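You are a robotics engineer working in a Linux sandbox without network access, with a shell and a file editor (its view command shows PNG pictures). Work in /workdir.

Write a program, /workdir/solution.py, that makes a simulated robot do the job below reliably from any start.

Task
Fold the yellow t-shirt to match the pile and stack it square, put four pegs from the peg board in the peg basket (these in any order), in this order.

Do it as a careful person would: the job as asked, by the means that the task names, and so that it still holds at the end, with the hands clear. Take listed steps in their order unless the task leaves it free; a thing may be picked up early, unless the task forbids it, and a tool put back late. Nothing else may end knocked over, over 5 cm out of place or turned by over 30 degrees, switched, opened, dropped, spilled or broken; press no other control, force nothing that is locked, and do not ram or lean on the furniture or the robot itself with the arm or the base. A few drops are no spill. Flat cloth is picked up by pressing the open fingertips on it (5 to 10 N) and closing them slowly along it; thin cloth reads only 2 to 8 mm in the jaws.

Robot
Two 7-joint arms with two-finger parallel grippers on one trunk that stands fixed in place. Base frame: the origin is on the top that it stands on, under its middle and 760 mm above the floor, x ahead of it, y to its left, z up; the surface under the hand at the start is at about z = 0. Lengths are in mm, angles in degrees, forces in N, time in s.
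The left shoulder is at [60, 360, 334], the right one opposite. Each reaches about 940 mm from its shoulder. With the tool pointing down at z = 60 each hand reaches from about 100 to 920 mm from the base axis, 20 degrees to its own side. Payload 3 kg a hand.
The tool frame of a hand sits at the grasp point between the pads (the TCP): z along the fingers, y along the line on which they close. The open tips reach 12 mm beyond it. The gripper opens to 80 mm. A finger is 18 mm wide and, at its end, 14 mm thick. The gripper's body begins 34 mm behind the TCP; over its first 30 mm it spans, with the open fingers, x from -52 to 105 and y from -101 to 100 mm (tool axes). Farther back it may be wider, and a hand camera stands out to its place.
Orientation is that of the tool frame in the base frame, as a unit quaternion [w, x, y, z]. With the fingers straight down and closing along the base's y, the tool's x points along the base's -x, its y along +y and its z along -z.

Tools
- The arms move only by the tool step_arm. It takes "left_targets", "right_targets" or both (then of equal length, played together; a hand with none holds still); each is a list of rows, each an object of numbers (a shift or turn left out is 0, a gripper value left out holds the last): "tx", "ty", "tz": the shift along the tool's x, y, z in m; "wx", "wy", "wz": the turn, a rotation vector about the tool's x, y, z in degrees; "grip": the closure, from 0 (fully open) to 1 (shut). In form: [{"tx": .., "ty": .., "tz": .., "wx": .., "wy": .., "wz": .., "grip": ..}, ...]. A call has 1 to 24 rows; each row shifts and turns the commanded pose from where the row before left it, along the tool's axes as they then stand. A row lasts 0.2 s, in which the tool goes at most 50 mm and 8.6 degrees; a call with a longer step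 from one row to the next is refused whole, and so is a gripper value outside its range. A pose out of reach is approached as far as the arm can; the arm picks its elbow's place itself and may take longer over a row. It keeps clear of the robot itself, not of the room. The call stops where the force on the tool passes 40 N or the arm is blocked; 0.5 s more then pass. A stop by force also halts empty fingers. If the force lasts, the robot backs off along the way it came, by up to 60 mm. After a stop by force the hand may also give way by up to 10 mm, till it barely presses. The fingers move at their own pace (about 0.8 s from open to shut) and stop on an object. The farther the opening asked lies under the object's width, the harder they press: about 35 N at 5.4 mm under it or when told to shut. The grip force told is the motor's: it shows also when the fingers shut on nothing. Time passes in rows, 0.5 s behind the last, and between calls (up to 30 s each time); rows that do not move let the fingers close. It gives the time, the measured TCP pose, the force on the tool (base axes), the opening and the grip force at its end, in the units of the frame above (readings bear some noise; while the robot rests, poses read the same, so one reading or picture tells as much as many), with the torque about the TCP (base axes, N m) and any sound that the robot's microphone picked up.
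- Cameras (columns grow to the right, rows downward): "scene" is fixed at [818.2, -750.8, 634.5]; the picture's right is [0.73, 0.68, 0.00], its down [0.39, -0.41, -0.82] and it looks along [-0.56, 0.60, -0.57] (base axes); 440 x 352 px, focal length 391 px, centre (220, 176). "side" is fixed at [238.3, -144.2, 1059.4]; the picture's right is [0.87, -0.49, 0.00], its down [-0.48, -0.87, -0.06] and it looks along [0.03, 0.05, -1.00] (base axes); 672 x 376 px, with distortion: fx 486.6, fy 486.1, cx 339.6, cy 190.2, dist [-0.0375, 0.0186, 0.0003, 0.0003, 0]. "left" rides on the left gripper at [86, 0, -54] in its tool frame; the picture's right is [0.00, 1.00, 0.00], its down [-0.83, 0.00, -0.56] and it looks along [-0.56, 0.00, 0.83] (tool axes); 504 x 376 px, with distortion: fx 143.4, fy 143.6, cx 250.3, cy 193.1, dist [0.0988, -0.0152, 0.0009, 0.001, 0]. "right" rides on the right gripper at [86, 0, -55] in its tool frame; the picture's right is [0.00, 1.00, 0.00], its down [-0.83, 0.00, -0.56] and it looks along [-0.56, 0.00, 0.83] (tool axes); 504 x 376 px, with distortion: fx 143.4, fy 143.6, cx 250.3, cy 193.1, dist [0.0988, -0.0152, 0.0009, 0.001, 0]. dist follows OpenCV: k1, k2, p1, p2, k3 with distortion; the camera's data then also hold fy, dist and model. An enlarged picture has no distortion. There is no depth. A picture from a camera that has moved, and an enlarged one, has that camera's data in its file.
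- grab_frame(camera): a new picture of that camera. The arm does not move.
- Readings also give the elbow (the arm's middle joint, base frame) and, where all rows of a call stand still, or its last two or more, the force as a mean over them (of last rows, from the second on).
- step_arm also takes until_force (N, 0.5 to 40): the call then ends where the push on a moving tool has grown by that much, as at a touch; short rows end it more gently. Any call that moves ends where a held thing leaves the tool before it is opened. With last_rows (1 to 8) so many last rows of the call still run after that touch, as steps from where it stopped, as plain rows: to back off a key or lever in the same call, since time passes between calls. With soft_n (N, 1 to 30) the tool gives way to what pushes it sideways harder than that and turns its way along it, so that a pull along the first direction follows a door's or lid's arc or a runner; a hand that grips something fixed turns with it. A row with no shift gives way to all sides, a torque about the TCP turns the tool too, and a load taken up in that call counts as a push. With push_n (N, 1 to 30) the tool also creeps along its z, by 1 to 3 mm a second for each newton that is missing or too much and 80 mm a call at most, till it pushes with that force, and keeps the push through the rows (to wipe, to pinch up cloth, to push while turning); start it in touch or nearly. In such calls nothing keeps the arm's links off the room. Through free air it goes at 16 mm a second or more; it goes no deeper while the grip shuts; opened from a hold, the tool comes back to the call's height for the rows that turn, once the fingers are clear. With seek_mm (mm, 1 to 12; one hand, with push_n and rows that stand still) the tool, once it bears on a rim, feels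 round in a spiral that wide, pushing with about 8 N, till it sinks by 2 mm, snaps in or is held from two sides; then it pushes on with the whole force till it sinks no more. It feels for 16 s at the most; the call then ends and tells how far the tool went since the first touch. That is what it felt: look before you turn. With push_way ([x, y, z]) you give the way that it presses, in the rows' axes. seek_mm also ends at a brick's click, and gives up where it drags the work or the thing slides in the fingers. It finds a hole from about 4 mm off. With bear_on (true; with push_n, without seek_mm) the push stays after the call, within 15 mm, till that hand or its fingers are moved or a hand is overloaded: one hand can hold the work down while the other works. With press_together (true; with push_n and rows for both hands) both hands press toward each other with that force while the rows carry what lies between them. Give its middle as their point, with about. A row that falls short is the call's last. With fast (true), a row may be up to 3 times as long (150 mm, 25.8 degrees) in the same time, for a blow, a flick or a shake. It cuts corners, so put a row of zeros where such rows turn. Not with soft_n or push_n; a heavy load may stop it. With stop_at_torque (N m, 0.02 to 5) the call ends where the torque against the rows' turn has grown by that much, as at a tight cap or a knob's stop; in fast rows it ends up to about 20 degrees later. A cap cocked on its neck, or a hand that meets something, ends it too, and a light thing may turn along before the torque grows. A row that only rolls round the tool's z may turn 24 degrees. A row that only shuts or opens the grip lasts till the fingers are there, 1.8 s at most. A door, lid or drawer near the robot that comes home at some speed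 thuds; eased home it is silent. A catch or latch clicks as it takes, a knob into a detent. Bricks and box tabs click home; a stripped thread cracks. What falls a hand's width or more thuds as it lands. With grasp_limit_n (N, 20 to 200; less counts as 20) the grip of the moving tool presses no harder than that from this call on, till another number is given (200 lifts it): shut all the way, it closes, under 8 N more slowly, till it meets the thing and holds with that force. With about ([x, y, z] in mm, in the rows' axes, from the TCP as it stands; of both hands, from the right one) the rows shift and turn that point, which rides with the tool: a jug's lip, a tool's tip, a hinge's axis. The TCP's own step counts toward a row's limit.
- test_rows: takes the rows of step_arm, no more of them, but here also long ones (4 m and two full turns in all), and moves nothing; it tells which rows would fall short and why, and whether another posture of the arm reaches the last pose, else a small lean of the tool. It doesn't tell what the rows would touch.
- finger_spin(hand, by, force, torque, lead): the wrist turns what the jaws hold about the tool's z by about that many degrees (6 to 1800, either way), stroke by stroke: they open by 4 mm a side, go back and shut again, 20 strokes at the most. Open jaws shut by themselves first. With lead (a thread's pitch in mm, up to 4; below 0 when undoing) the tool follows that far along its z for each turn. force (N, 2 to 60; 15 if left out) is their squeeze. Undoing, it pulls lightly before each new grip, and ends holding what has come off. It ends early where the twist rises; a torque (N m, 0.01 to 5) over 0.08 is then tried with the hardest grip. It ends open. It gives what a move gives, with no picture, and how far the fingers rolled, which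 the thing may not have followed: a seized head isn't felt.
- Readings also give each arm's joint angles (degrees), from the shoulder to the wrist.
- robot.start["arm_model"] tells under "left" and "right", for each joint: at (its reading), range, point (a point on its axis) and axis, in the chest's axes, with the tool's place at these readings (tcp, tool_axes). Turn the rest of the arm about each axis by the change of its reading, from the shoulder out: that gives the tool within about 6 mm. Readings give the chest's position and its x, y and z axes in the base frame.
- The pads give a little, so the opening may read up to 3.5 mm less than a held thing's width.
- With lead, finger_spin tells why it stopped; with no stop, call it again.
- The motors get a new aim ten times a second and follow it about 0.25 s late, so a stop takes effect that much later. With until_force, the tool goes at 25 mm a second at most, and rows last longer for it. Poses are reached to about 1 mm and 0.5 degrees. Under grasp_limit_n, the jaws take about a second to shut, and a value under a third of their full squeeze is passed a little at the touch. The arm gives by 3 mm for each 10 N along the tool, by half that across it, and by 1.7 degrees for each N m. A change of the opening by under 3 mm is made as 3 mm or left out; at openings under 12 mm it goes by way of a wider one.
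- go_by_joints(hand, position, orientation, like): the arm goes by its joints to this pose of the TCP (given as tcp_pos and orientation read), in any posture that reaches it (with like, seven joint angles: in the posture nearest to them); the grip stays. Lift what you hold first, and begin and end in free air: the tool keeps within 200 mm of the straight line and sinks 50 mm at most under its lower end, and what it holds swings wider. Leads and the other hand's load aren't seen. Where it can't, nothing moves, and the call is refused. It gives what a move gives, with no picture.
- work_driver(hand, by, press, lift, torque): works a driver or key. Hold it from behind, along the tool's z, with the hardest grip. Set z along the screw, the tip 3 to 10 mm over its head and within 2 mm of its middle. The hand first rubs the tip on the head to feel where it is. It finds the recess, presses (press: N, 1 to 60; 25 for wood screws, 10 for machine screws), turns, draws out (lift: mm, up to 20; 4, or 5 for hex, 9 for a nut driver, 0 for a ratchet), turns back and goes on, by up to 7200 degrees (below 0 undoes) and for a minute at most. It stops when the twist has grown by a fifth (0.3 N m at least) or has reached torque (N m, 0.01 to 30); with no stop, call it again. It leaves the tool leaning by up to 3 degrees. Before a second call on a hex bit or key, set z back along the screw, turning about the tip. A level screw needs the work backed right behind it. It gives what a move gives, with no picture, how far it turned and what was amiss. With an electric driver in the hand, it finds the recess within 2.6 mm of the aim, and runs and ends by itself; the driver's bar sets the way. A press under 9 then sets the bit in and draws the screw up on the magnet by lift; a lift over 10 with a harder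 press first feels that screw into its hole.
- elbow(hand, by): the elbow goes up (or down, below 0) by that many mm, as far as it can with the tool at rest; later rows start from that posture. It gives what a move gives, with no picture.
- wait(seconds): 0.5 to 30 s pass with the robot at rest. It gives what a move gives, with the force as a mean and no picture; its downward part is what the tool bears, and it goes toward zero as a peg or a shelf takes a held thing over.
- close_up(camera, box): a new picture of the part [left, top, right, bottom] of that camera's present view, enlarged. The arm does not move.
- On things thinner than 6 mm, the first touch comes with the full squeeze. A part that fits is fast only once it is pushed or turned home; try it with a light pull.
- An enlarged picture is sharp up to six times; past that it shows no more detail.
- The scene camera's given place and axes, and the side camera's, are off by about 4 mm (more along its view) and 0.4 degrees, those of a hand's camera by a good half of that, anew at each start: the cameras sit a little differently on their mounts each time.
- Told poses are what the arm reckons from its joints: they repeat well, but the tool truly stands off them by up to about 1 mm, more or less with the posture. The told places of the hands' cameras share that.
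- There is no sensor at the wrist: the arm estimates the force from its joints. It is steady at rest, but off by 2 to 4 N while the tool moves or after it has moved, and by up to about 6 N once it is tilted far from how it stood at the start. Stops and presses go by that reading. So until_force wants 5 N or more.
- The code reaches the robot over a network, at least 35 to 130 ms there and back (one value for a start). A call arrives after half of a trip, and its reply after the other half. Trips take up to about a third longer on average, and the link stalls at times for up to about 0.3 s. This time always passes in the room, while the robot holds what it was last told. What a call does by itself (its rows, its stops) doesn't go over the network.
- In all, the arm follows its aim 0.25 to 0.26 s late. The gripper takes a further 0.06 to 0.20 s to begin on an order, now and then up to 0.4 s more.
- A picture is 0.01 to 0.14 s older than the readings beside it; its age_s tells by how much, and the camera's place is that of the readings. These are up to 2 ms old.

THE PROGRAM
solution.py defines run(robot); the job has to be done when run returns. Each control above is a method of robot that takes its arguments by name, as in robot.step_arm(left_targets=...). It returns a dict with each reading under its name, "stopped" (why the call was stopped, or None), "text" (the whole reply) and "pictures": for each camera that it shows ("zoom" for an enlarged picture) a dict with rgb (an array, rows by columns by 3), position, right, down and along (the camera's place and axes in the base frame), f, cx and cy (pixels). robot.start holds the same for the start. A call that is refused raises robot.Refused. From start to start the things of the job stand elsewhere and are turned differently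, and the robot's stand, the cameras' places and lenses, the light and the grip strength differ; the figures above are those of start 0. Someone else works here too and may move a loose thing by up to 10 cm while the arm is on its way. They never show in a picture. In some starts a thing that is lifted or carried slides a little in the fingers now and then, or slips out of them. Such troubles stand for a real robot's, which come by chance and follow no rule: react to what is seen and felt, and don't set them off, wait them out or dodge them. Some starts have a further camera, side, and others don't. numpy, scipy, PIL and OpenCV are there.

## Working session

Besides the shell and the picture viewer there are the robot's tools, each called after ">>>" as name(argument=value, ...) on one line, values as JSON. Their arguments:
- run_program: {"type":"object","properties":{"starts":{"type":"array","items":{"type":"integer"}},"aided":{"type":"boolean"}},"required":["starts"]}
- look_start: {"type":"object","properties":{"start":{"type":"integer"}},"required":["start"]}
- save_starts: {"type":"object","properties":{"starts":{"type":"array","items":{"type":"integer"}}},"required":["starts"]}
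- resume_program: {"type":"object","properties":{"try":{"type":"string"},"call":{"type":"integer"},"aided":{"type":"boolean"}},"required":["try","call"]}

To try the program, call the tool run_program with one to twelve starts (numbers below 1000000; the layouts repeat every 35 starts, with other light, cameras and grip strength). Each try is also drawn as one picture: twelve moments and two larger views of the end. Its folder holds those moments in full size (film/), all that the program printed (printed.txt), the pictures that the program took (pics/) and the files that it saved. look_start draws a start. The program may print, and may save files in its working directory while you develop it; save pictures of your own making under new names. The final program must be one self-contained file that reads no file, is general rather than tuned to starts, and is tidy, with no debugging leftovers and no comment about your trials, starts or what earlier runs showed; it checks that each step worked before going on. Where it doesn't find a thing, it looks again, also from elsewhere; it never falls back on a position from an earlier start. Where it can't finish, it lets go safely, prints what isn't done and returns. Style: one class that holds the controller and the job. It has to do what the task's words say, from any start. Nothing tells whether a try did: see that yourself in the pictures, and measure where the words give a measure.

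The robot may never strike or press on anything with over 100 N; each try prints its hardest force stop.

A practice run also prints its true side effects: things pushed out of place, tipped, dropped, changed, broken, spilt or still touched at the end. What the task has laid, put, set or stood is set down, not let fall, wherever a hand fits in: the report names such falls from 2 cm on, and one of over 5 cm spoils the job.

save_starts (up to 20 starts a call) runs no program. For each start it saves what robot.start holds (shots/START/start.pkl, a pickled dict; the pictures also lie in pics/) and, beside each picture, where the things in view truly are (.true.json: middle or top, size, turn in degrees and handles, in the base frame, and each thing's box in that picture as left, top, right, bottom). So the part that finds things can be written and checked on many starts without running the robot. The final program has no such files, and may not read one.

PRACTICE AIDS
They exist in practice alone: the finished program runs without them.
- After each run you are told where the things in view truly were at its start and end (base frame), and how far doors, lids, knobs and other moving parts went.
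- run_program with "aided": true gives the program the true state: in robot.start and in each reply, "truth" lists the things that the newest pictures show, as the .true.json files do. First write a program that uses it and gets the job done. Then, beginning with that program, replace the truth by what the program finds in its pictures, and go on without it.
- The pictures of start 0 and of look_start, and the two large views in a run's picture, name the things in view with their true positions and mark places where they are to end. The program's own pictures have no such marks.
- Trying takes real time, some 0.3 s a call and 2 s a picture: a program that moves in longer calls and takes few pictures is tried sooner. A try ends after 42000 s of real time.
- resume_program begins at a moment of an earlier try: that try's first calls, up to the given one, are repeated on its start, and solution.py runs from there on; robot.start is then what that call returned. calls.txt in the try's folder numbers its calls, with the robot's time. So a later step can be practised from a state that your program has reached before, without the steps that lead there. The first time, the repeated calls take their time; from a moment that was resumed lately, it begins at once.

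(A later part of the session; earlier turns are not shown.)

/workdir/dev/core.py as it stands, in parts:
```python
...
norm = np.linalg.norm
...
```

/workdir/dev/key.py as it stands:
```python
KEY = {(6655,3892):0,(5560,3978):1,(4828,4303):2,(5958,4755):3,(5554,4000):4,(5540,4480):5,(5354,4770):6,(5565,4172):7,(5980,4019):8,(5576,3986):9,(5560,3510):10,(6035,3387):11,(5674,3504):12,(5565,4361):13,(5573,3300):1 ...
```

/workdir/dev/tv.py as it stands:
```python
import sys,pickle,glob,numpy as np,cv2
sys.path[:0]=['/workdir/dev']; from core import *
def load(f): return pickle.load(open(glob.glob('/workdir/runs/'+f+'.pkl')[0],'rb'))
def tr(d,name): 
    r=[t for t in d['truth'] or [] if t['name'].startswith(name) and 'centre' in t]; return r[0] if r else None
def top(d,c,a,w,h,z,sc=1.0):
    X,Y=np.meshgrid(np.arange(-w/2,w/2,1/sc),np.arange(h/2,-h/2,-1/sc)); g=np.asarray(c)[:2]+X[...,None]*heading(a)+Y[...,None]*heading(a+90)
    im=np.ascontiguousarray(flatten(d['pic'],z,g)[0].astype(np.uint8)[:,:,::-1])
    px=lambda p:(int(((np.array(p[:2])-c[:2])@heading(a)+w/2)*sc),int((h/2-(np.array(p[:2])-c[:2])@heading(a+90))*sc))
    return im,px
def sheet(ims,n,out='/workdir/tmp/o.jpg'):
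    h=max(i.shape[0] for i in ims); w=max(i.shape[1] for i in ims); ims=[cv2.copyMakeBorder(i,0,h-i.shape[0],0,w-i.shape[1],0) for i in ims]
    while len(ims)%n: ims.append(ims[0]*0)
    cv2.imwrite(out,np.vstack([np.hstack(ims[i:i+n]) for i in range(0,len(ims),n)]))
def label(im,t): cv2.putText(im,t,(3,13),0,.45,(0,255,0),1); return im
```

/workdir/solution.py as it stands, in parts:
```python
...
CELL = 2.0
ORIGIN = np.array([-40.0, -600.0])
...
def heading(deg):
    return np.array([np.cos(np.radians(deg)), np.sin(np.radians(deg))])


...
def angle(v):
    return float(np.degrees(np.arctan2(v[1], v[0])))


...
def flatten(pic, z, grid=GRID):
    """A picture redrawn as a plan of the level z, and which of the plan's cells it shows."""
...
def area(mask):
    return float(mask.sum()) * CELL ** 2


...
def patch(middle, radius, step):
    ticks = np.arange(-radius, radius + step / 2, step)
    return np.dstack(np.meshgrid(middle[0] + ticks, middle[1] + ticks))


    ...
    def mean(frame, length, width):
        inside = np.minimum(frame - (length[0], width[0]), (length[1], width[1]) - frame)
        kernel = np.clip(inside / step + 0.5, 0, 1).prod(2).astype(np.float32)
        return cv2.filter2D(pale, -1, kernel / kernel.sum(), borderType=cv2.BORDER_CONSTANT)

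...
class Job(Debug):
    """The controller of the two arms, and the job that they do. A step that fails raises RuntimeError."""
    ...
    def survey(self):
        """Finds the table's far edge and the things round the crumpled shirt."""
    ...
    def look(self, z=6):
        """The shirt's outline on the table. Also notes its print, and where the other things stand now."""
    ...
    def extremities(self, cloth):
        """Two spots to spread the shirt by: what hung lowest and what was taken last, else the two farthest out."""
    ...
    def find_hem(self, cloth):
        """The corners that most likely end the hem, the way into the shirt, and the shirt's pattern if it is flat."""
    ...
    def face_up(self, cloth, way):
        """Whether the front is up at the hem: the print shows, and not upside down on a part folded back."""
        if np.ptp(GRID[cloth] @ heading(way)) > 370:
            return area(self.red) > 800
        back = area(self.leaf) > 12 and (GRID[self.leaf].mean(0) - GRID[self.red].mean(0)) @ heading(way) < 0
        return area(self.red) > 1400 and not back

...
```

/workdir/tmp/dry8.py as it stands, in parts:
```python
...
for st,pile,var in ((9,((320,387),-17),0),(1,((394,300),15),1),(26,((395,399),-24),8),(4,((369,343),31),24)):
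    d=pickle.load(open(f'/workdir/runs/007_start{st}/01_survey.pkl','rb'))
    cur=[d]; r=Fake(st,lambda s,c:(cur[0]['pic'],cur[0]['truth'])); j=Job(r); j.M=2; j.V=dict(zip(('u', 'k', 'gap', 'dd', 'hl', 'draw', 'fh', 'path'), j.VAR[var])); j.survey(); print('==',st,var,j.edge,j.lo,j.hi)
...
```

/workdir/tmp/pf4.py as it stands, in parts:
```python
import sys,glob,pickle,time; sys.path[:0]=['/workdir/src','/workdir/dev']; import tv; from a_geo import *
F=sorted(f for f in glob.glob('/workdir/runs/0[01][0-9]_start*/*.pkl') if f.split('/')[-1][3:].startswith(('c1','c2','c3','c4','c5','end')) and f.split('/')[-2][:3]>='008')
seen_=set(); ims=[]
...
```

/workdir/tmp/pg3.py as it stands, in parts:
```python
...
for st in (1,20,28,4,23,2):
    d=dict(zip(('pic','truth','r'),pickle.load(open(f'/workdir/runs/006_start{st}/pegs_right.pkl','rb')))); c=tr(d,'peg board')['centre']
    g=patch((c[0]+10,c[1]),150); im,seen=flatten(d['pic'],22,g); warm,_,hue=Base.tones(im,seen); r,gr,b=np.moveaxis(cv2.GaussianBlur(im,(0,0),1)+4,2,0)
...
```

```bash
        """The pegs outside the basket, looked for in that picture and then from other places."""
        for over in None, (400, -330), (430, -130), (430, -500):
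            middle = self.basket[0] - (130, 0) if over is None else np.array(over) - (100, 0)
            pic = pic if over is None else self.view_pegs(np.array(over))
            grid = patch(middle, 250, CELL)
            pegs = find_pegs(pic, grid, self.free_table(grid), np.arange(0, 180, 5))
            self.note('pegs', pegs)
            self.keep('pegs', pic)
            pegs = [peg[1:] for peg in pegs if all(norm(peg[1] - spot) > 25 for spot in self.shunned)]
            if pegs:
                return pegs
        return []

    def plan_grasp(self, middle, direction, hands=HANDS):
        """The best way to take a peg: (hand, spot, yaw, lean, whether it can go straight into the basket)."""
        plans = []
        for hand, flip, pitch, roll, offset in itertools.product(hands, (0, 180), range(-30, 31, 5), (0, -9, 9),
                                                                 (0, -14, 14, -26, 26)):
            yaw = wrap(direction + flip, -SIDE[hand] * 90)
            pos, lean = at(middle + offset * heading(yaw), 25), (pitch, roll) @ axes(yaw)
            body = pos + BODY @ attitude(yaw, lean).T
            over_basket = (abs((body[:, :2] - self.basket[0]) @ axes(self.basket[1]).T) < BASKET_HALF + 12).all(1)
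            faults = (strain(hand, pos, lean), (32 + 22 * over_basket - body[:, 2]).max(),
                      95 - norm(body[:, :2] - SHOULDER['right'], axis=1).min(),
                      abs(wrap(yaw - angle(middle - SHOULDER[hand]))) - 150, abs(yaw + SIDE[hand] * 90) - 150)
            direct = hand == 'right' and pitch == 0 and abs(offset) < 20
            cost = 10 * np.maximum(faults, 0).sum() + abs(roll) + (abs(pitch) + abs(offset)) / 3 + 30 * (not direct)
            plans.append((cost + abs(yaw + SIDE[hand] * 90) / 30, hand, pos[:2], yaw, lean, direct))
        self.note('plan', *min(plans, key=lambda plan: plan[0]))
        return min(plans, key=lambda plan: plan[0])[1:]

    def take_peg(self, middle, direction):
        """Looks at a peg from close by, grips it and lifts it; gives the plan by which it was taken."""
        for _ in range(3):
            hand, spot, yaw, lean, _ = self.plan_grasp(middle, direction)
            aside = dict(right=dict(pos=np.array([560, -470, 480]), yaw=80)) if hand == 'left' else {}
            if aside:
                self.clear(**aside)
            self.clear(**aside, **{hand: dict(pos=self.above(hand, spot, 135), yaw=yaw, lean=lean, gap=34)})
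            pic, grid = self.photo(hand, box(middle, 110, 110), 240), patch(middle, 110, 1.0)
            pegs = find_pegs(pic, grid, self.free_table(grid), direction + np.arange(-21, 22, 3))
            self.note('close', pegs, self.nearest_peg(middle))
            self.keep('close', pic)
            pegs = [peg[1:] for peg in pegs if norm(peg[1] - middle) < 22]
            if not pegs:
                raise RuntimeError('the peg is not where it was seen')
            middle, direction = pegs[0]
            plan = self.plan_grasp(middle, direction)
            if plan[0] == hand:
                break
        hand, spot, yaw, lean, _ = plan = self.plan_grasp(middle, direction, [hand])
        self.travel({hand: dict(pos=self.above(hand, spot, 135), yaw=yaw, lean=lean)})
        self.go({hand: dict(pos=at(spot, 70), lean=lean), 'speed': 200}, {hand: dict(pos=at(spot, 46), lean=lean), 'speed': 100})
        if self.go({hand: dict(pos=at(spot, 14), lean=lean), 'speed': 18}, until_force=5):
            if self.tcp(hand)[2] > 33:
                raise RuntimeError('a finger has landed on something')
            self.go(self.shifted([hand], (0, 0, 3), 50))
        self.set_jaws([hand], 0)
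        if not 9 < self.opening(hand) < 21:
            raise RuntimeError('the peg is not in the jaws')
        self.go(self.shifted([hand], (0, 0, 50), 150))
        return plan

    def set_down(self, hand, spot, yaw, lean, start, floor):
        """Lowers the held peg until it touches, and lets go of it."""
        self.go({hand: dict(pos=at(spot, 90), yaw=yaw, lean=lean), 'speed': 250},
                {hand: dict(pos=at(spot, start), lean=lean), 'speed': 100})
        if self.opening(hand) < 5:
            raise RuntimeError('the peg has slipped')
        self.go({hand: dict(pos=at(spot, floor + 10), lean=lean), 'speed': 20}, until_force=5)
        self.note('set down', self.tcp(hand))
        self.go(self.shifted([hand], (0, 0, 1), 50), {hand: dict(gap=26)})
        self.go(self.shifted([hand], (0, 0, 60), 150))

    def put_in_basket(self, count):
        """Lays the held peg in the basket: two side by side, then two across them."""
        def slot():
            way = self.basket[1] + 90 * (count % 4 > 1)
            spot = self.basket[0] + (20 if count % 2 else -20) * heading(way + 90)
            return spot, wrap(way, 60, 180)

        spot, yaw = slot()
        self.go(dict(right=dict(pos=self.above('right', self.tcp('right'), 95)), speed=250),
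                dict(right=dict(pos=at(self.basket[0], 120), yaw=yaw), speed=300))
        pic = self.photo('right', box(self.basket[0], 200, 200), 232)
        found = find_basket(pic, self.basket[0], 20, self.basket[1] + np.arange(-8, 9, 2), self.edge)
        self.note('recheck', found, self.thing('peg basket'))
        self.keep('recheck', pic)
        if found and norm(found[0] - self.basket[0]) < 14:
            self.basket = found
        else:
            self.go(dict(right=dict(pos=at(self.basket[0] + (-40, 70), 330), yaw=90, lean=(0, -20)), speed=300))
            found = find_basket(self.photo('right', box(self.basket[0], 250, 250), 232), self.basket[0], 130,
                                np.arange(0, 180, 4), self.edge)
            if not found:
                raise RuntimeError('the basket is not where it was seen')
            self.basket = found
        self.set_down('right', *slot(), (0, 0), 66, 5)

    def open_spot(self):
        """A bare place on the table that both hands reach with ease."""
        cost = norm(GRID - (400, -40), axis=2) + 20 * np.maximum(75 - self.room, 0) + 1e4 * (X > self.edge - 70)
        return GRID.reshape(-1, 2)[cost.argmin()]

    def drop_peg(self):
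        """After a failed step, sets down a peg that is still held."""
        for hand in HANDS:
            if self.holds(hand) and self.tcp(hand)[2] > 60:
                self.go(self.shifted([hand], (0, 0, max(95 - self.tcp(hand)[2], 1)), 150))
                self.set_down(hand, self.open_spot(), self.yaw[hand], self.lean[hand], 45, 0)
            elif self.shut[hand]:
                self.set_jaws([hand], 26)

    def basket_pegs(self):
        """Puts the pegs in the basket, first moving into the open those that lie too near the arm. Gives the count."""
        image, seen = flatten(self.overhead((360, -100), 560, 300, 480), 5)
        warm, blue, _ = tones(image, seen)
        self.map_things(grow(warm | blue, 2, -4, 2))
        right_side = GRID[self.things & (Y < -190) & (X > 400)]
        near = right_side.mean(0) if len(right_side) else np.array([450.0, -330.0])
        count, moved, self.shunned, tried = 0, None, [], []
        for _ in range(20):
            try:
                if not moved:
                    pegs = self.loose_pegs(self.locate_basket(near))
                    near = self.basket[0]
                    if not pegs:
                        break
                peg, moved = moved or max(pegs, key=lambda peg: norm(peg[0] - SHOULDER['right'])), None
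                tried.append(peg[0])
                if sum(norm(spot - peg[0]) < 12 for spot in tried) > 4:
                    self.shunned.append(peg[0])
                hand, spot, yaw, lean, direct = self.take_peg(*peg)
                if direct:
                    self.put_in_basket(count)
                    count += 1
                    if count == 4:
                        break
                else:
                    place = self.open_spot()
                    self.set_down(hand, place, yaw, lean, 40, 0)
                    moved = place + peg[0] - spot, yaw
            except RuntimeError:
                self.blame()
                self.drop_peg()
        return count

    def run(self):
        """Does the two steps in their order and leaves the hands clear; prints what is not done."""
        try:
            if not self.fold_shirt():
                print('Not done: the shirt does not lie neatly on the pile.')
        except RuntimeError as trouble:
            print(f'Not done: the shirt is not stacked ({trouble}).')
        try:
            count = self.basket_pegs() if self.edge else 0
            if count < 4:
                print(f'Not done: only {count} of the four pegs were set down in the basket.')
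        except RuntimeError as trouble:
            print(f'Not done: the pegs are not all in the basket ({trouble}).')
        try:
            self.clear()
        except RuntimeError as trouble:
            print(f'Not done: the hands are not parked ({trouble}).')


def run(robot):
    Job(robot).run()
EOF
python3 - <<'EOF'
import re
s=open('/workdir/src/a_geo.py').read()
s=s.replace("FOLD = 91\n","SHIRT = np.array([(0, 155), (130, 155), (237, 181), (275, 210), (310, 236), (350, 185)], float)\nFOLD = 91\n")
s=s.replace('''def straight_ends(mask):''','''def find_cloth(warm, hue, bare, within):
    """The yellow shirt, told from wood by its hue, which is measured where only the shirt can be; or None."""
    sure = grow(warm & bare, -6) & (hue > 0.62)
    if area(sure) < 1500:
        return None
    yellow = warm & within & ((hue > np.median(hue[sure]) - 0.08) | (hue < 0.3))
    cores = [core for core in parts(grow(yellow, 4, -8, 4), 3000) if area(core & sure) > 1000]
    return parts(grow(cores[0] | warm & bare & grow(cores[0], 14), -2, 2), 0)[0] if cores else None


def straight_ends(mask):''')
open('/workdir/src/a_geo.py','w').write(s)
EOF
cat > dev/hooks.py <<'EOF'
import time, pickle, traceback, sys
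CHOICE = {}
def VARY(name, default): return CHOICE.get(name, default)
class Debug:
    t0 = time.time(); k = 0; truth = None; shown = (None, None, None); pic = None
    def saw(s, reply): s.truth = reply.get('truth'); s.pic = reply['pictures']['zoom']
    def show(s, *a): s.shown = a
    def blame(s):
        e = sys.exc_info(); s.note('TROUBLE', str(e[1]), '>'.join(f.name for f in traceback.extract_tb(e[2])))
    def note(s, *a):
        r = s.reading
        f = lambda v: ' '.join('%.0f' % x for x in v)
        def nice(x):
            if isinstance(x, dict): return {k: nice(v) for k, v in x.items()}
            if isinstance(x, (list, tuple)): return [nice(v) for v in x]
            if isinstance(x, (np.ndarray, float, np.generic)): return np.round(x, 2 if np.max(np.abs(x*1.0)) < 2 else 1).tolist() if not isinstance(x, np.bool_) else bool(x)
            return x
        with open('log.txt', 'a') as o:
            if a[0] == 'step':
                goals = a[-1]; fr = sys._getframe(1)
                while fr.f_code.co_name in ('play', 'go', 'travel', 'repose', 'set_jaws'): fr = fr.f_back
                print('[%4.0f|%5.1f]' % (time.time()-s.t0, r['time_s']), fr.f_code.co_name, *[x for x in a[1:-1] if x != {'fast': True} and x != {}], *['%s %s (%s) F %s w%.1f g%.0f j%d/%d' % (h[0].upper(), f(r[h+'_tcp_pos']), f(np.array(goals[h])-r[h+'_tcp_pos']), f(r[h+'_ft_force']), r[h+'_gripper_width'], r[h+'_grip_force'], *r[h+'_joint angles'][1:3]) for h in goals], file=o)
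                std = tuple(k+':' for k in r)
                extra = [l for l in r['text'].split('\n') if l.strip() and not l.startswith(std) and not l.startswith(('chest', 'truth', 'stops so far'))]
                if extra or r['stopped']: print('      ', r['stopped'], str(extra)[:400], file=o)
                with open('joints.txt', 'a') as j: print(r['time_s'], r['left_joint angles'], r['right_joint angles'], file=j)
            else: print('   ', *[nice(x) for x in a], file=o)
    def thing(s, name):
        for t in s.truth or []:
            if t['name'].startswith(name) and 'centre' in t: return {k: v for k, v in t.items() if k not in ('name', 'box')}
    def nearest_peg(s, p):
        T = [t for t in s.truth or [] if t['name'] == 'peg' and 'centre' in t]
        if T: t = min(T, key=lambda t: norm(p-t['centre'][:2])); return t['centre'], t['yaw']
    def keep(s, name, pic=None, image=None, mask=None, marks=(), **more):
        if pic is None and image is None: pic, image, mask = s.shown
        pic = pic or s.pic
        s.k += 1; name = '%02d_%s' % (s.k, name)
        pickle.dump(dict(pic=pic, truth=s.truth, mask=None if mask is None else np.packbits(mask), marks=marks, time=s.reading['time_s'], edge=s.edge, things=None if s.things is None else np.packbits(s.things), state=(s.newer, s.hem_lays, s.turned, s.shunned, s.mid), basket=s.basket, pose=dict(s.pose), **more), open(name+'.pkl', 'wb'))
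        t = s.thing('yellow'); s.note('keep', name, *([t['own_corners'], t['neck'], t['lies_open'], t['top_z']] if t and 'peg' not in name and 'close' not in name and 'rech' not in name else []))
        if image is None:
            cv2.imwrite(name+'.jpg', pic['rgb'][:, :, ::-1]); return
        im = np.ascontiguousarray(np.clip(image, 0, 255).astype(np.uint8)[:, :, ::-1])
        px = lambda p: tuple(int(round(v)) for v in (np.array(p[:2])-ORIGIN)/CELL)
        if mask is not None: cv2.drawContours(im, cv2.findContours(mask.astype(np.uint8), 0, 1)[0], -1, (255, 0, 255), 1)
        if t:
            for p, c in zip(t['own_corners']+[t['neck']], [(0,0,255),(0,0,255),(0,255,0),(0,255,0),(255,255,255)]): cv2.circle(im, px(p), 3, c, -1)
        for i, p in enumerate(marks): cv2.drawMarker(im, px(p), (255, 0, 0), i % 2, 12, 2)
        ys = GRID[mask][:, 1] if mask is not None and mask.any() else np.zeros(1)
        top = int(np.clip((1200-600-ys.mean())/2-160, 0, 280))
        cv2.imwrite(name+'.jpg', im[::-1][top:top+320, 50:360])
    def zoom(s, name, c, r=260):
        if DRY: return
        pic = s.robot.start['pictures']['scene']; P = np.array(c, float)+r*np.array([[x, y, z*.8] for x in (-1, 1) for y in (-.7, .7) for z in (-1, 1)]); uv = project(pic, P)
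        h, w = pic['rgb'].shape[:2]; lo = np.clip(np.nanmin(uv, 0), 1, [w-50, h-50]); hi = np.clip(np.nanmax(uv, 0), lo+40, [w-1, h-1])
        try: s.saw(s.robot.close_up(camera='scene', box=[int(v) for v in (*lo, *hi)])); s.keep(name, s.pic)
        except s.robot.Refused as e: s.note(str(e))
    def spy(s, name, pile):
        if DRY: return
        if name == 'over': s.keep(name+'L', s.photo('left', [at(pile+[x, y], z) for x in (-200, 200) for y in (-150, 150) for z in (0, 300)]))
        s.zoom(name, [*pile, 250 if name == 'over' else 90], 270 if name == 'over' else 150)
    def portrait(s, pile, way):
        s.note('TRUE', s.thing('yellow'), s.thing('folded blue'))
        if DRY: return
        try:
            s.clear(left=dict(pos=at(pile+[120, -190], 170), yaw=-125, lean=(0, 0), gap=70)); s.keep('oblique', s.photo('left', [at(pile+[x, y], z) for x in (-130, 130) for y in (-130, 130) for z in (0, 90)]))
            s.clear(left=dict(pos=np.array([420, 480, 520]), yaw=-90)); s.zoom('final', [*pile, 60], 140)
        except RuntimeError: s.blame()
DRY = False
EOF
cat > build.py <<'EOF'
"""build.py final | dev [variants.py]"""
import sys, re
src = open('/workdir/src/a_geo.py').read() + '\n\n' + ''.join(open(f'/workdir/src/{n}.py').read() for n in ('b_move', 'c_cloth', 'd_pegs'))
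if sys.argv[1] == 'final':
    src = re.sub(r"^ *self\.(note|keep|saw|show|blame|zoom|spy|portrait)\(.*\n", '', src, flags=re.M)
    src = re.sub(r" or VARY\('once', False\)", '', src)
    src = re.sub(r"VARY\('\w+', ([^()]+)\)", r'\1', src)
    out = sys.argv[2] if len(sys.argv) > 2 else '/workdir/solution.py'
else:
    src = src.replace('class Job:', open('/workdir/dev/hooks.py').read() + open('/workdir/dev/key.py').read() + '\nclass Job(Debug):')
    src = src[:src.index('def run(robot):')] + open(sys.argv[2]).read() + '''
def run(robot):
    st = KEY.get((round(robot.start['left_tcp_pos'][0]*10), round(robot.start['right_tcp_pos'][0]*10)))
    CHOICE.update(variant(st)); j = Job(robot); j.note('variant', st, CHOICE)
    try: main(j)
    except Exception:
        j.note(traceback.format_exc()); print('crash')
'''
    out = '/workdir/solution.py'
compile(src, 'solution.py', 'exec'); open(out, 'w').write(src); print(len(src.split('\n')), 'lines')
EOF
cat > dev/v_pegs.py <<'EOF'
def variant(st): return {}
def main(j):
    j.survey(); print('count', j.basket_pegs()); j.clear()
EOF
python3 build.py dev dev/v_pegs.py
cat > tmp/t1.py <<'EOF'
import sys,os,glob,pickle,time; sys.path[:0]=['/workdir']; os.makedirs('/workdir/tmp/dry',exist_ok=True); os.chdir('/workdir/tmp/dry')
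import solution as S; from solution import *
class R: 
    Refused=Exception
for f in sorted(glob.glob('/workdir/runs/006_start*/pegs_right.pkl')):
    pic,truth,r=pickle.load(open(f,'rb')); st=int(f.split('/')[-2][9:]); R.start=pickle.load(open(f'/workdir/shots/{st}/start.pkl','rb')); j=Job(R); j.truth=truth; j.edge=575 if st in(0,4,9,24,31) else 626
    b=j.thing('peg basket'); t0=time.time()
    B=find_basket(pic,np.array([520,-345.]),150,np.arange(0,180,4),j.edge); t1=time.time()
    j.basket=B or (np.array(b['centre'][:2]),b['yaw']); grid=patch(j.basket[0]-(130,0),250,CELL)
    P=find_pegs(pic,grid,j.free_table(grid),np.arange(0,180,5)); t2=time.time()
    print(st,'cam',(pic['position']-b['centre']).round(),B and ((B[0]-b['centre'][:2]).round(),round(wrap(B[1]-b['yaw'],0,180))),b['size'],['%.2f(%d,%d)'%(s,norm(p-j.nearest_peg(p)[0][:2]),wrap(a-j.nearest_peg(p)[1],0,180)) for s,p,a in P],round(t1-t0,1),round(t2-t1,1))
import json
for st in range(35):
    T={}
    for f in glob.glob(f'/workdir/shots/{st}/pics/*.true.json'):
        d=json.load(open(f)); d=d if isinstance(d,list) else d.get('things',d)
        for t in d:
            if 'centre' in t: T[(t['name'],*np.round(t['centre']))]=t
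    b=[t for t in T.values() if t['name']=='peg basket']
    if not b: print(st,'no basket'); continue
    j.basket=np.array(b[0]['centre'][:2]),b[0]['yaw']; out=[]; log=[]; j.note=lambda *a:log.append(a[1]); t0=time.time()
    for t in T.values():
        if t['name']=='peg':
            p=np.array(t['centre'][:2]); h,spot,yaw,lean,direct=j.plan_grasp(p,t['yaw']); out.append('r%d %s%s y%d l%s o%d c%d'%(norm(p-SHOULDER['right']),h[0],'*' if direct else '',yaw,(lean@axes(yaw).T).round().astype(int),norm(spot-p),log[-1]))
    print(st,' | '.join(sorted(out)),round(time.time()-t0,1))
EOF
python3 tmp/t1.py
```

```text
1190 lines
0 cam [-138. -176.  379.] (array([-10., -14.]), -1) [150.0, 130.0, 50.0] ['0.20(28,2)', '0.18(27,2)', '0.17(26,5)'] 0.3 1.3
1 cam [-190.  -66.  379.] (array([-10.,  -1.]), 0) [150.0, 130.0, 50.0] ['0.30(5,1)', '0.29(5,-2)', '0.29(5,-2)', '0.28(5,0)'] 0.2 1.3
10 cam [-191. -214.  379.] (array([-12., -16.]), 1) [150.0, 130.0, 50.0] ['0.39(3,-2)', '0.35(2,-2)', '0.34(1,-2)', '0.29(6,0)'] 0.2 1.2
15 cam [-182. -127.  378.] (array([-17.,  -7.]), -1) [150.0, 130.0, 50.0] ['0.39(2,-2)', '0.38(3,-1)', '0.36(3,0)', '0.35(3,-2)'] 0.2 1.2
19 cam [-182. -120.  379.] (array([-13.,  -3.]), -1) [150.0, 130.0, 50.0] ['0.37(2,-1)', '0.33(1,1)', '0.32(2,1)', '0.31(2,-2)'] 0.2 1.4
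2 cam [-203. -117.  379.] (array([-21.,  -7.]), -1) [150.0, 130.0, 50.0] ['0.37(2,-2)', '0.31(5,-1)', '0.29(4,-1)', '0.23(5,-3)'] 0.3 1.6
20 cam [-198. -133.  379.] (array([-17., -11.]), 0) [150.0, 130.0, 50.0] ['0.38(3,-1)', '0.36(3,2)', '0.34(3,1)', '0.33(3,1)'] 0.3 1.5
23 cam [-197.  -74.  379.] (array([-16.,  -3.]), 2) [150.0, 130.0, 50.0] ['0.39(2,0)', '0.35(4,2)', '0.34(5,2)', '0.32(4,0)'] 0.3 1.5
28 cam [-189.  -85.  379.] (array([-16.,  -6.]), -2) [150.0, 130.0, 50.0] ['0.32(5,-1)', '0.29(5,1)', '0.28(6,-1)', '0.27(7,7)'] 0.3 1.4
30 cam [-187.  -64.  379.] (array([-13.,  -1.]), -1) [150.0, 130.0, 50.0] ['0.36(1,-1)', '0.36(0,-3)', '0.34(1,-1)', '0.30(2,1)'] 0.2 1.3
4 cam [-141. -118.  379.] (array([-10., -11.]), 0) [150.0, 130.0, 50.0] ['0.49(8,5)', '0.47(5,-1)', '0.39(6,1)', '0.33(5,1)', '0.20(134,84)'] 0.4 1.8
9 cam [-140. -209.  379.] (array([-15., -17.]), -1) [150.0, 130.0, 50.0] ['0.43(4,-3)', '0.22(10,5)', '0.22(30,5)'] 0.4 1.5
0 r206 l y-99 l[0 0] o0 c30 | r243 l y-92 l[0 0] o0 c30 | r283 r* y83 l[0 0] o14 c4 | r325 r* y90 l[0 0] o0 c0 0.3
1 r225 l y-90 l[10  0] o0 c33 | r270 r* y97 l[0 9] o0 c9 | r315 r* y92 l[0 0] o0 c0 | r359 r* y99 l[0 0] o0 c0 0.3
2 r188 l y-82 l[ 0 -9] o0 c39 | r255 r* y56 l[0 9] o13 c14 | r295 r* y51 l[0 0] o0 c1 | r299 r* y-33 l[0 0] o0 c4 0.3
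3 r217 l y-99 l[10  0] o0 c33 | r254 r* y104 l[0 9] o14 c19 | r299 r* y99 l[0 0] o0 c0 | r345 r* y106 l[0 0] o0 c0 0.3
4 r173 l y-185 l[0 0] o0 c33 | r218 l y-96 l[0 0] o0 c30 | r262 l y-101 l[0 0] o0 c30 | r305 r* y86 l[0 0] o0 c0 0.3
5 r183 l y-171 l[0 0] o0 c32 | r249 l y-85 l[5 0] o0 c31 | r295 r* y90 l[0 0] o0 c0 | r344 r* y73 l[0 0] o0 c0 0.3
6 r204 l y-44 l[0 0] o0 c31 | r276 r* y93 l[0 9] o0 c9 | r321 r* y88 l[0 0] o0 c0 | r366 r* y95 l[0 0] o0 c0 0.3
7 r203 l y-90 l[5 0] o0 c31 | r251 l y-90 l[0 0] o0 c30 | r297 r* y85 l[0 0] o0 c0 | r343 r* y92 l[0 0] o0 c0 0.4
8 r211 l y-97 l[5 0] o0 c31 | r257 r* y90 l[0 9] o0 c9 | r302 r* y85 l[0 0] o0 c0 | r348 r* y92 l[0 0] o0 c0 0.4
9 r197 l y-172 l[0 0] o0 c32 | r231 l y-80 l[0 0] o0 c30 | r275 l y-85 l[0 0] o0 c30 | r319 r* y102 l[0 0] o0 c0 0.4
10 r220 l y-3 l[5 0] o0 c34 | r269 r* y87 l[0 9] o0 c9 | r313 r* y82 l[0 0] o0 c0 | r361 r* y85 l[0 0] o0 c0 0.3
11 r230 l y-83 l[15  0] o25 c43 | r269 r* y103 l[0 9] o0 c9 | r312 r* y98 l[0 0] o0 c0 | r356 r* y105 l[0 0] o0 c0 0.4
12 r190 l y-103 l[15  0] o26 c46 | r247 l y-80 l[5 0] o0 c32 | r293 r* y95 l[0 0] o0 c0 | r339 r* y102 l[0 0] o0 c0 0.3
13 r188 l y-42 l[0 0] o0 c31 | r253 r* y93 l[0 9] o14 c25 | r299 r* y88 l[0 0] o0 c0 | r345 r* y95 l[0 0] o0 c0 0.4
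14 r223 l y-85 l[15  0] o0 c35 | r265 r* y102 l[0 9] o0 c9 | r309 r* y97 l[0 0] o0 c0 | r367 r* y112 l[0 0] o0 c0 0.3
15 r218 l y-99 l[0 0] o0 c30 | r262 r* y92 l[0 9] o0 c9 | r307 r* y87 l[0 0] o0 c0 | r322 r* y0 l[0 0] o0 c3 0.4
16 r190 l y-41 l[0 0] o0 c31 | r253 l y-83 l[5 0] o0 c31 | r298 r* y92 l[0 0] o0 c0 | r360 r* y79 l[0 0] o0 c0 0.3
17 r207 l y-93 l[0 0] o0 c30 | r253 l y-86 l[0 0] o0 c30 | r299 r* y89 l[0 0] o0 c0 | r355 r* y102 l[0 0] o0 c0 0.4
18 r187 l y-119 l[10  0] o13 c38 | r258 r* y85 l[0 9] o0 c9 | r304 r* y80 l[0 0] o0 c0 | r349 r* y87 l[0 0] o0 c0 0.3
19 r205 l y-98 l[0 0] o0 c30 | r250 l y-91 l[0 0] o0 c30 | r296 r* y84 l[0 0] o0 c0 | r342 r* y91 l[0 0] o0 c0 0.3
20 r204 r y3 l[-25   0] o0 c41 | r272 r* y94 l[0 9] o0 c9 | r318 r* y89 l[0 0] o0 c0 | r364 r* y96 l[0 0] o0 c0 0.4
21 r200 l y-194 l[0 0] o0 c33 | r261 r* y84 l[0 9] o0 c9 | r303 r* y79 l[0 0] o0 c0 | r347 r* y86 l[0 0] o0 c0 0.4
22 r197 l y-62 l[0 0] o13 c35 | r252 l y-99 l[5 0] o0 c31 | r298 r* y76 l[0 0] o0 c0 | r344 r* y83 l[0 0] o0 c0 0.5
23 r223 l y-105 l[0 0] o0 c30 | r258 r* y78 l[0 9] o0 c9 | r303 r* y73 l[0 0] o0 c0 | r354 r* y65 l[0 0] o0 c0 0.5
24 r162 l y-72 l[-10  -9] o0 c279 | r218 l y-84 l[0 0] o0 c30 | r264 l y-89 l[0 0] o0 c30 | r310 r* y98 l[0 0] o0 c0 0.4
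25 r184 l y-215 l[0 0] o0 c34 | r251 l y-83 l[0 0] o0 c30 | r296 r* y92 l[0 0] o0 c0 | r342 r* y99 l[0 0] o0 c0 0.3
26 r224 l y-91 l[0 0] o0 c30 | r269 r* y96 l[0 9] o0 c9 | r314 r* y91 l[0 0] o0 c0 | r382 r* y108 l[0 0] o0 c0 0.3
27 r188 l y-117 l[5 0] o26 c41 | r264 r* y97 l[0 9] o0 c9 | r310 r* y92 l[0 0] o0 c0 | r355 r* y99 l[0 0] o0 c0 0.3
28 r214 l y-111 l[5 0] o0 c32 | r259 r* y76 l[0 9] o0 c9 | r306 r* y71 l[0 0] o0 c0 | r351 r* y78 l[0 0] o0 c0 0.3
29 r248 l y-72 l[0 0] o0 c30 | r292 r* y103 l[0 0] o0 c0 | r302 r* y63 l[0 0] o0 c0 | r356 r* y89 l[0 0] o0 c0 0.3
30 r212 l y-81 l[0 0] o0 c30 | r256 r* y106 l[0 9] o13 c14 | r301 r* y101 l[0 0] o0 c0 | r347 r* y108 l[0 0] o0 c0 0.3
31 r185 l y-101 l[0 0] o13 c35 | r227 l y-94 l[0 0] o0 c30 | r270 l y-99 l[0 0] o0 c30 | r307 r* y81 l[0 0] o0 c0 0.3
32 r242 l y-93 l[0 0] o0 c30 | r283 r* y94 l[0 0] o13 c4 | r327 r* y89 l[0 0] o0 c0 | r394 r* y113 l[0 0] o0 c0 0.3
33 r208 l y-101 l[15  0] o13 c40 | r249 l y-79 l[10  0] o0 c33 | r293 r* y96 l[0 0] o0 c0 | r339 r* y103 l[0 0] o0 c0 0.3
34 r236 r y-17 l[-15   0] o0 c38 | r255 r* y78 l[0 9] o13 c14 | r299 r* y73 l[0 0] o0 c0 | r344 r* y80 l[0 0] o0 c0 0.3
```

```bash
cd /workdir; ls -la src dev build.py solution.py | head -40; wc -l src/*.py; cat > tmp/t2.py <<'EOF'
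import sys,os,glob,pickle,time; sys.path[:0]=['/workdir','/workdir/dev']; os.chdir('/workdir/tmp/dry')
import tv
from solution import *
ims=[]
for st in (0,9,4,1):
    pic,truth,r=pickle.load(open(f'/workdir/runs/006_start{st}/pegs_right.pkl','rb')); T=[t for t in truth if t['name']=='peg' and 'centre' in t]
    c=np.mean([t['centre'][:2] for t in T],0); g=patch(c,130,.6); im=np.ascontiguousarray(flatten(pic,22,g)[0][...,::-1].astype(np.uint8))
    for t in T:
        for s in (-44,44): cv2.circle(im,tuple(((np.array(t['centre'][:2])+s*heading(t['yaw'])-g[0,0])/.6).astype(int)),2,(255,0,0),-1)
    ims.append(tv.label(im[::-1].copy(),str(st)+str(pic['position'].round())))
tv.sheet(ims,4)
EOF
python3 tmp/t2.py
```

```text
-rw-r--r-- 1 agent agent  1158 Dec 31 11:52 build.py
-rw-r--r-- 1 agent agent 64418 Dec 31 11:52 solution.py

dev:
total 164
drwxr-xr-x 2 agent agent  4096 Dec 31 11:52 .
drwxr-xr-x 9 agent agent  4096 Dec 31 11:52 ..
-rw-r--r-- 1 agent agent 11235 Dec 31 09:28 core.py
-rw-r--r-- 1 agent agent  7793 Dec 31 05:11 core_old.py
-rw-r--r-- 1 agent agent  2851 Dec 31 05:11 dbg.py
-rw-r--r-- 1 agent agent   996 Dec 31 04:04 e1.py
-rw-r--r-- 1 agent agent  1286 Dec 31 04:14 e2.py
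-rw-r--r-- 1 agent agent  1334 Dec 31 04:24 e3.py
-rw-r--r-- 1 agent agent  5360 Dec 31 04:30 e4.py
-rw-r--r-- 1 agent agent 13693 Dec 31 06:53 e5.py
-rw-r--r-- 1 agent agent 17940 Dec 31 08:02 e6.py
-rw-r--r-- 1 agent agent 20226 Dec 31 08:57 e7.py
-rw-r--r-- 1 agent agent 15888 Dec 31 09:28 e8.py
-rw-r--r-- 1 agent agent  4139 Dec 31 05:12 fake.py
-rw-r--r-- 1 agent agent  5312 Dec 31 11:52 hooks.py
-rw-r--r-- 1 agent agent   598 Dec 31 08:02 key.py
-rw-r--r-- 1 agent agent  1932 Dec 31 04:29 kin.py
-rw-r--r-- 1 agent agent  3473 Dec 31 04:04 lib0.py
-rw-r--r-- 1 agent agent  1073 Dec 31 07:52 tv.py
-rw-r--r-- 1 agent agent    99 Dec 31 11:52 v_pegs.py
-rw-r--r-- 1 agent agent   821 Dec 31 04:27 view.py

src:
total 72
drwxr-xr-x 2 agent agent  4096 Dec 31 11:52 .
drwxr-xr-x 9 agent agent  4096 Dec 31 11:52 ..
-rw-r--r-- 1 agent agent 13463 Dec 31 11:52 a_geo.py
-rw-r--r-- 1 agent agent 12079 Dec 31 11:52 b_move.py
-rw-r--r-- 1 agent agent 22225 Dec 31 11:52 c_cloth.py
-rw-r--r-- 1 agent agent 10376 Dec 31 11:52 d_pegs.py
  292 src/a_geo.py
  220 src/b_move.py
  404 src/c_cloth.py
  193 src/d_pegs.py
 1109 total
```

View /workdir/tmp/o.jpg

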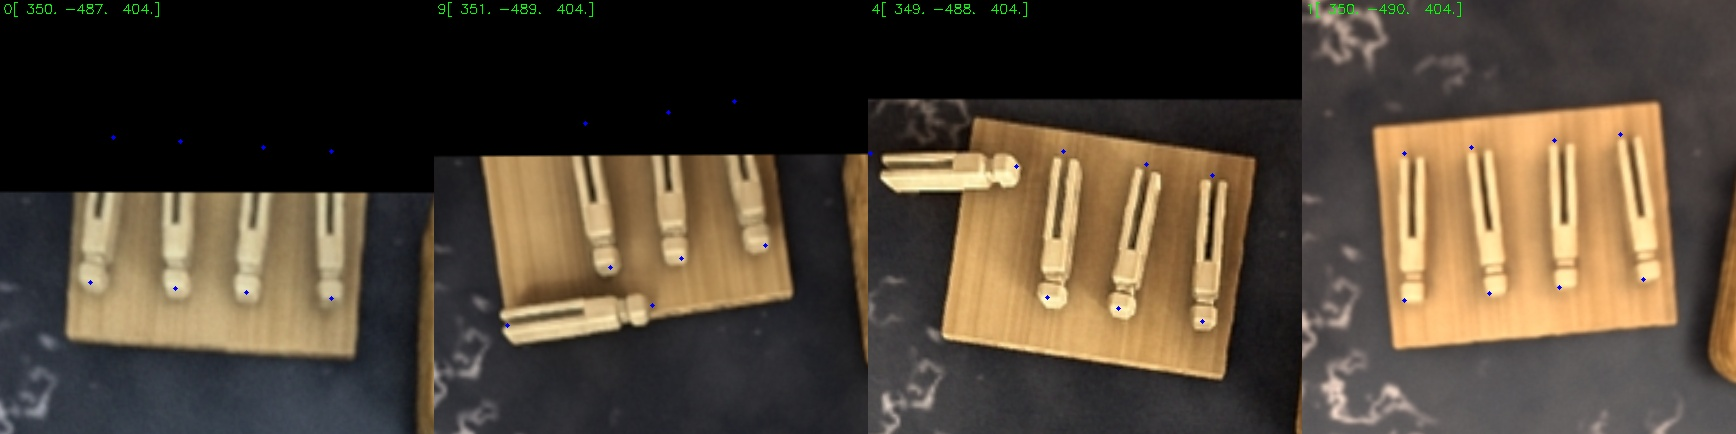

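```bash
cd /workdir; cat > tmp/t3.py <<'EOF'
import sys,os,glob,pickle,time; sys.path[:0]=['/workdir','/workdir/dev']; os.chdir('/workdir/tmp/dry')
import tv
import solution as S; from solution import *
class R: Refused=Exception
ims=[]; seen_=set()
for run in sorted(glob.glob('/workdir/runs/0[01][0-9]_start*')):
    if run.split('/')[-1][:3]<'008' or not glob.glob(run+'/*_c1.pkl'): continue
    st=int(run.split('/')[-1][9:]); R.start=pickle.load(open(f'/workdir/shots/{st}/start.pkl','rb')); j=Job(R); j.note=j.keep=lambda *a,**k:None
    d=pickle.load(open(run+'/01_survey.pkl','rb')); j.overhead=lambda *a:d['pic']; j.survey(); e0=d['edge']
    if abs(e0-j.edge)>3: print('EDGE',run,e0,j.edge)
    for f in sorted(glob.glob(run+'/*_c[0-9].pkl')):
        d=pickle.load(open(f,'rb')); t=tv.tr(d,'yellow'); key=(run,str(t['own_corners']))
        if key in seen_ or 'ends' not in d: continue
        seen_.add(key); j.ends=d['ends']; j.hem_lays=int(d['last']=='hem'); j.turned=d['last']=='turn'; t0=time.time()
        m=j.look(); H=j.find_hem(m); oc=np.array(t['own_corners'])[:,:2]; name=run[-11:].strip('s/')+f[-7:-4]
        if f.endswith('c0.pkl') and not H: j.extremities(m); continue
        if H:
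            err=min(max(norm(H[0]-oc[i]),norm(H[1]-oc[1-i])) for i in (0,1)); e=oc[0]-oc[1]; 
            chir=np.sign(heading(angle(e)-90)@heading(H[2]))
            txt='HEM err %d %s up=%d chir %d red %d leaf %d'%(err,'FLAT' if H[3] else '',j.face_up(m,H[2]),chir,area(j.red),area(j.leaf)); marks=H[:2]
        else: txt='spread'; marks=j.extremities(m) or ()
        print(name,d['last'],txt,'lane',j.lane,round(time.time()-t0,1))
        im=np.ascontiguousarray(j.shown[1][...,::-1].astype(np.uint8)); cv2.drawContours(im,cv2.findContours((m|j.things).astype(np.uint8),0,1)[0],-1,(255,0,255),1)
        for p in marks: cv2.drawMarker(im,tuple(((p-ORIGIN)/CELL).astype(int)),(0,255,0) if H else (255,0,0),0,14,2)
        for p in oc[:2]: cv2.circle(im,tuple(((p-ORIGIN)/CELL).astype(int)),4,(0,0,255),-1)
        ims.append(tv.label(cv2.resize(im[::-1][140:490,50:360],None,fx=.55,fy=.55,interpolation=3),name[1:].replace('_start','/')))
tv.sheet(ims,12)
EOF
python3 tmp/t3.py | sed 's/np.float64//g'
```

```text
008_start0_c1 spread HEM err 10  up=1 chir 1 red 1648 leaf 0 lane ((-180.0), (260.0)) 0.2
008_start0_c2 turn HEM err 12  up=1 chir 1 red 3020 leaf 0 lane ((-182.0), (260.0)) 0.2
008_start0_c3 hem HEM err 24  up=0 chir -1 red 0 leaf 0 lane ((-182.0), (260.0)) 0.3
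008_start0_c4 hem HEM err 13 FLAT up=0 chir -1 red 0 leaf 0 lane ((-182.0), (260.0)) 0.2
008_start0_c5 hem HEM err 58  up=0 chir -1 red 0 leaf 0 lane ((-182.0), (260.0)) 0.2
008_start1_c1 spread HEM err 3  up=0 chir -1 red 20 leaf 60 lane ((-300.0), (182.0)) 0.2
008_start1_c2 hem HEM err 6  up=0 chir -1 red 0 leaf 0 lane ((-300.0), (184.0)) 0.2
008_start1_c3 hem HEM err 14  up=0 chir -1 red 0 leaf 0 lane ((-300.0), (184.0)) 0.2
008_start10_c1 spread spread lane ((-190.0), (68.0)) 0.2
008_start10_c2 spread spread lane ((-190.0), (68.0)) 0.2
008_start10_c3 spread spread lane ((-190.0), (68.0)) 0.2
008_start10_c4 spread HEM err 17  up=0 chir -1 red 0 leaf 0 lane ((-194.0), (68.0)) 0.3
008_start10_c5 hem HEM err 14 FLAT up=0 chir -1 red 0 leaf 0 lane ((-194.0), (68.0)) 0.2
008_start2_c1 spread HEM err 10  up=1 chir 1 red 2232 leaf 0 lane ((-290.0), (20.0)) 0.3
008_start2_c2 turn HEM err 13  up=1 chir 1 red 1924 leaf 0 lane ((-292.0), (20.0)) 0.2
008_start2_c3 hem HEM err 26  up=0 chir -1 red 0 leaf 0 lane ((-292.0), (20.0)) 0.2
008_start21_c1 spread HEM err 23  up=0 chir -1 red 0 leaf 0 lane ((-228.0), (32.0)) 0.2
008_start21_c2 None spread lane ((-228.0), (32.0)) 0.3
008_start21_c3 spread HEM err 216  up=0 chir -1 red 128 leaf 124 lane ((-228.0), (32.0)) 0.2
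008_start21_c4 spread HEM err 266  up=1 chir 1 red 1152 leaf 76 lane ((-226.0), (32.0)) 0.3
008_start21_c5 spread HEM err 8  up=0 chir -1 red 0 leaf 0 lane ((-228.0), (32.0)) 0.2
008_start24_c1 spread HEM err 18  up=1 chir -1 red 1816 leaf 0 lane ((-264.0), (216.0)) 0.2
008_start24_c2 turn HEM err 3  up=0 chir -1 red 0 leaf 0 lane ((-264.0), (214.0)) 0.2
008_start24_c3 hem HEM err 4 FLAT up=1 chir 1 red 3076 leaf 196 lane ((-264.0), (216.0)) 0.2
008_start24_c4 turn HEM err 2  up=1 chir 1 red 2404 leaf 0 lane ((-264.0), (216.0)) 0.2
008_start26_c1 spread HEM err 12  up=0 chir 1 red 336 leaf 0 lane ((-192.0), (66.0)) 0.3
008_start26_c2 hem HEM err 8 FLAT up=1 chir 1 red 2988 leaf 128 lane ((-190.0), (66.0)) 0.3
008_start26_c3 None HEM err 10 FLAT up=1 chir 1 red 2960 leaf 128 lane ((-192.0), (66.0)) 0.3
008_start26_c4 None HEM err 14 FLAT up=1 chir 1 red 3000 leaf 132 lane ((-192.0), (66.0)) 0.3
008_start26_c5 None spread lane ((-188.0), (66.0)) 0.3
008_start3_c1 spread HEM err 4  up=0 chir -1 red 0 leaf 0 lane ((-260.0), (206.0)) 0.2
008_start31_c1 spread spread lane ((-2.0), (2.0)) 0.2
008_start31_c2 spread HEM err 28 FLAT up=1 chir 1 red 2760 leaf 0 lane ((-2.0), (2.0)) 0.3
008_start4_c1 spread spread lane ((-240.0), (46.0)) 0.2
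008_start4_c2 spread HEM err 306  up=0 chir -1 red 0 leaf 0 lane ((-240.0), (46.0)) 0.2
008_start4_c3 None spread lane ((-242.0), (46.0)) 0.4
008_start4_c4 None spread lane ((-236.0), (38.0)) 0.4
008_start4_c5 None spread lane ((-236.0), (38.0)) 0.4
008_start6_c1 spread HEM err 29  up=0 chir -1 red 0 leaf 0 lane ((-2.0), (2.0)) 0.2
008_start6_c2 hem HEM err 25 FLAT up=0 chir -1 red 0 leaf 0 lane ((-2.0), (2.0)) 0.2
008_start9_c1 spread HEM err 54  up=0 chir -1 red 0 leaf 0 lane ((-168.0), (22.0)) 0.3
008_start9_c2 spread HEM err 263  up=1 chir 1 red 2120 leaf 32 lane ((-168.0), (22.0)) 0.3
008_start9_c3 spread spread lane ((-168.0), (22.0)) 0.3
008_start9_c4 spread HEM err 6  up=0 chir 1 red 0 leaf 0 lane ((-168.0), (22.0)) 0.2
009_start0_c1 spread HEM err 7  up=1 chir 1 red 2000 leaf 0 lane ((-182.0), (260.0)) 0.2
009_start1_c1 spread HEM err 4  up=0 chir -1 red 0 leaf 0 lane ((-300.0), (184.0)) 0.3
009_start15_c1 None spread lane ((-252.0), (196.0)) 0.3
009_start15_c2 spread spread lane ((-252.0), (196.0)) 0.2
009_start15_c3 hem HEM err 66  up=1 chir 1 red 3012 leaf 112 lane ((-252.0), (196.0)) 0.3
009_start16_c1 spread HEM err 13  up=1 chir 1 red 2700 leaf 0 lane ((-288.0), (148.0)) 0.3
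009_start16_c2 hem HEM err 32 FLAT up=0 chir -1 red 0 leaf 0 lane ((-288.0), (148.0)) 0.3
009_start18_c1 spread HEM err 9  up=0 chir -1 red 0 leaf 0 lane ((-300.0), (194.0)) 0.2
009_start19_c1 spread HEM err 12  up=1 chir 1 red 2028 leaf 0 lane ((-278.0), (28.0)) 0.3
009_start2_c1 spread HEM err 4  up=1 chir 1 red 2256 leaf 0 lane ((-292.0), (18.0)) 0.2
009_start2_c2 None spread lane ((-292.0), (196.0)) 0.3
009_start2_c3 spread HEM err 29  up=0 chir -1 red 0 leaf 0 lane ((-292.0), (198.0)) 0.2
009_start24_c1 spread HEM err 4  up=1 chir -1 red 1628 leaf 0 lane ((-262.0), (216.0)) 0.1
009_start25_c1 spread spread lane ((-280.0), (200.0)) 0.3
009_start27_c1 spread HEM err 12  up=1 chir 1 red 1924 leaf 0 lane ((-300.0), (164.0)) 0.2
009_start3_c1 spread HEM err 6  up=0 chir -1 red 0 leaf 0 lane ((-262.0), (206.0)) 0.2
009_start8_c1 spread HEM err 9  up=1 chir 1 red 1980 leaf 0 lane ((-14.0), (20.0)) 0.2
011_start0_c1 spread HEM err 12  up=1 chir 1 red 2360 leaf 0 lane ((-184.0), (260.0)) 0.2
011_start1_c1 spread HEM err 4  up=0 chir -1 red 284 leaf 132 lane ((-300.0), (184.0)) 0.2
011_start15_c1 spread HEM err 19  up=0 chir -1 red 1416 leaf 36 lane ((-254.0), (196.0)) 0.2
011_start16_c1 spread HEM err 12  up=1 chir 1 red 2592 leaf 0 lane ((-288.0), (30.0)) 0.2
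011_start18_c1 spread spread lane ((-300.0), (196.0)) 0.2
011_start18_c2 spread HEM err 265  up=1 chir -1 red 824 leaf 72 lane ((-300.0), (194.0)) 0.2
011_start18_c3 hem HEM err 17  up=1 chir 1 red 3060 leaf 108 lane ((-300.0), (196.0)) 0.2
011_start19_c1 spread HEM err 11  up=1 chir 1 red 2308 leaf 0 lane ((-278.0), (28.0)) 0.2
011_start2_c1 spread HEM err 7  up=1 chir 1 red 1892 leaf 0 lane ((-292.0), (18.0)) 0.2
011_start24_c1 spread HEM err 31  up=0 chir -1 red 496 leaf 188 lane ((-262.0), (216.0)) 0.2
011_start24_c2 hem HEM err 32  up=1 chir 1 red 3076 leaf 196 lane ((-262.0), (216.0)) 0.2
011_start24_c3 hem HEM err 36  up=1 chir 1 red 3008 leaf 196 lane ((-262.0), (216.0)) 0.2
011_start25_c1 spread HEM err 9  up=0 chir -1 red 0 leaf 0 lane ((-278.0), (200.0)) 0.2
011_start27_c1 spread HEM err 11  up=1 chir 1 red 1584 leaf 0 lane ((-300.0), (164.0)) 0.2
011_start3_c1 spread HEM err 5  up=0 chir -1 red 0 leaf 0 lane ((-260.0), (206.0)) 0.2
011_start8_c1 spread HEM err 283  up=1 chir 1 red 2500 leaf 0 lane ((-292.0), (22.0)) 0.2
```

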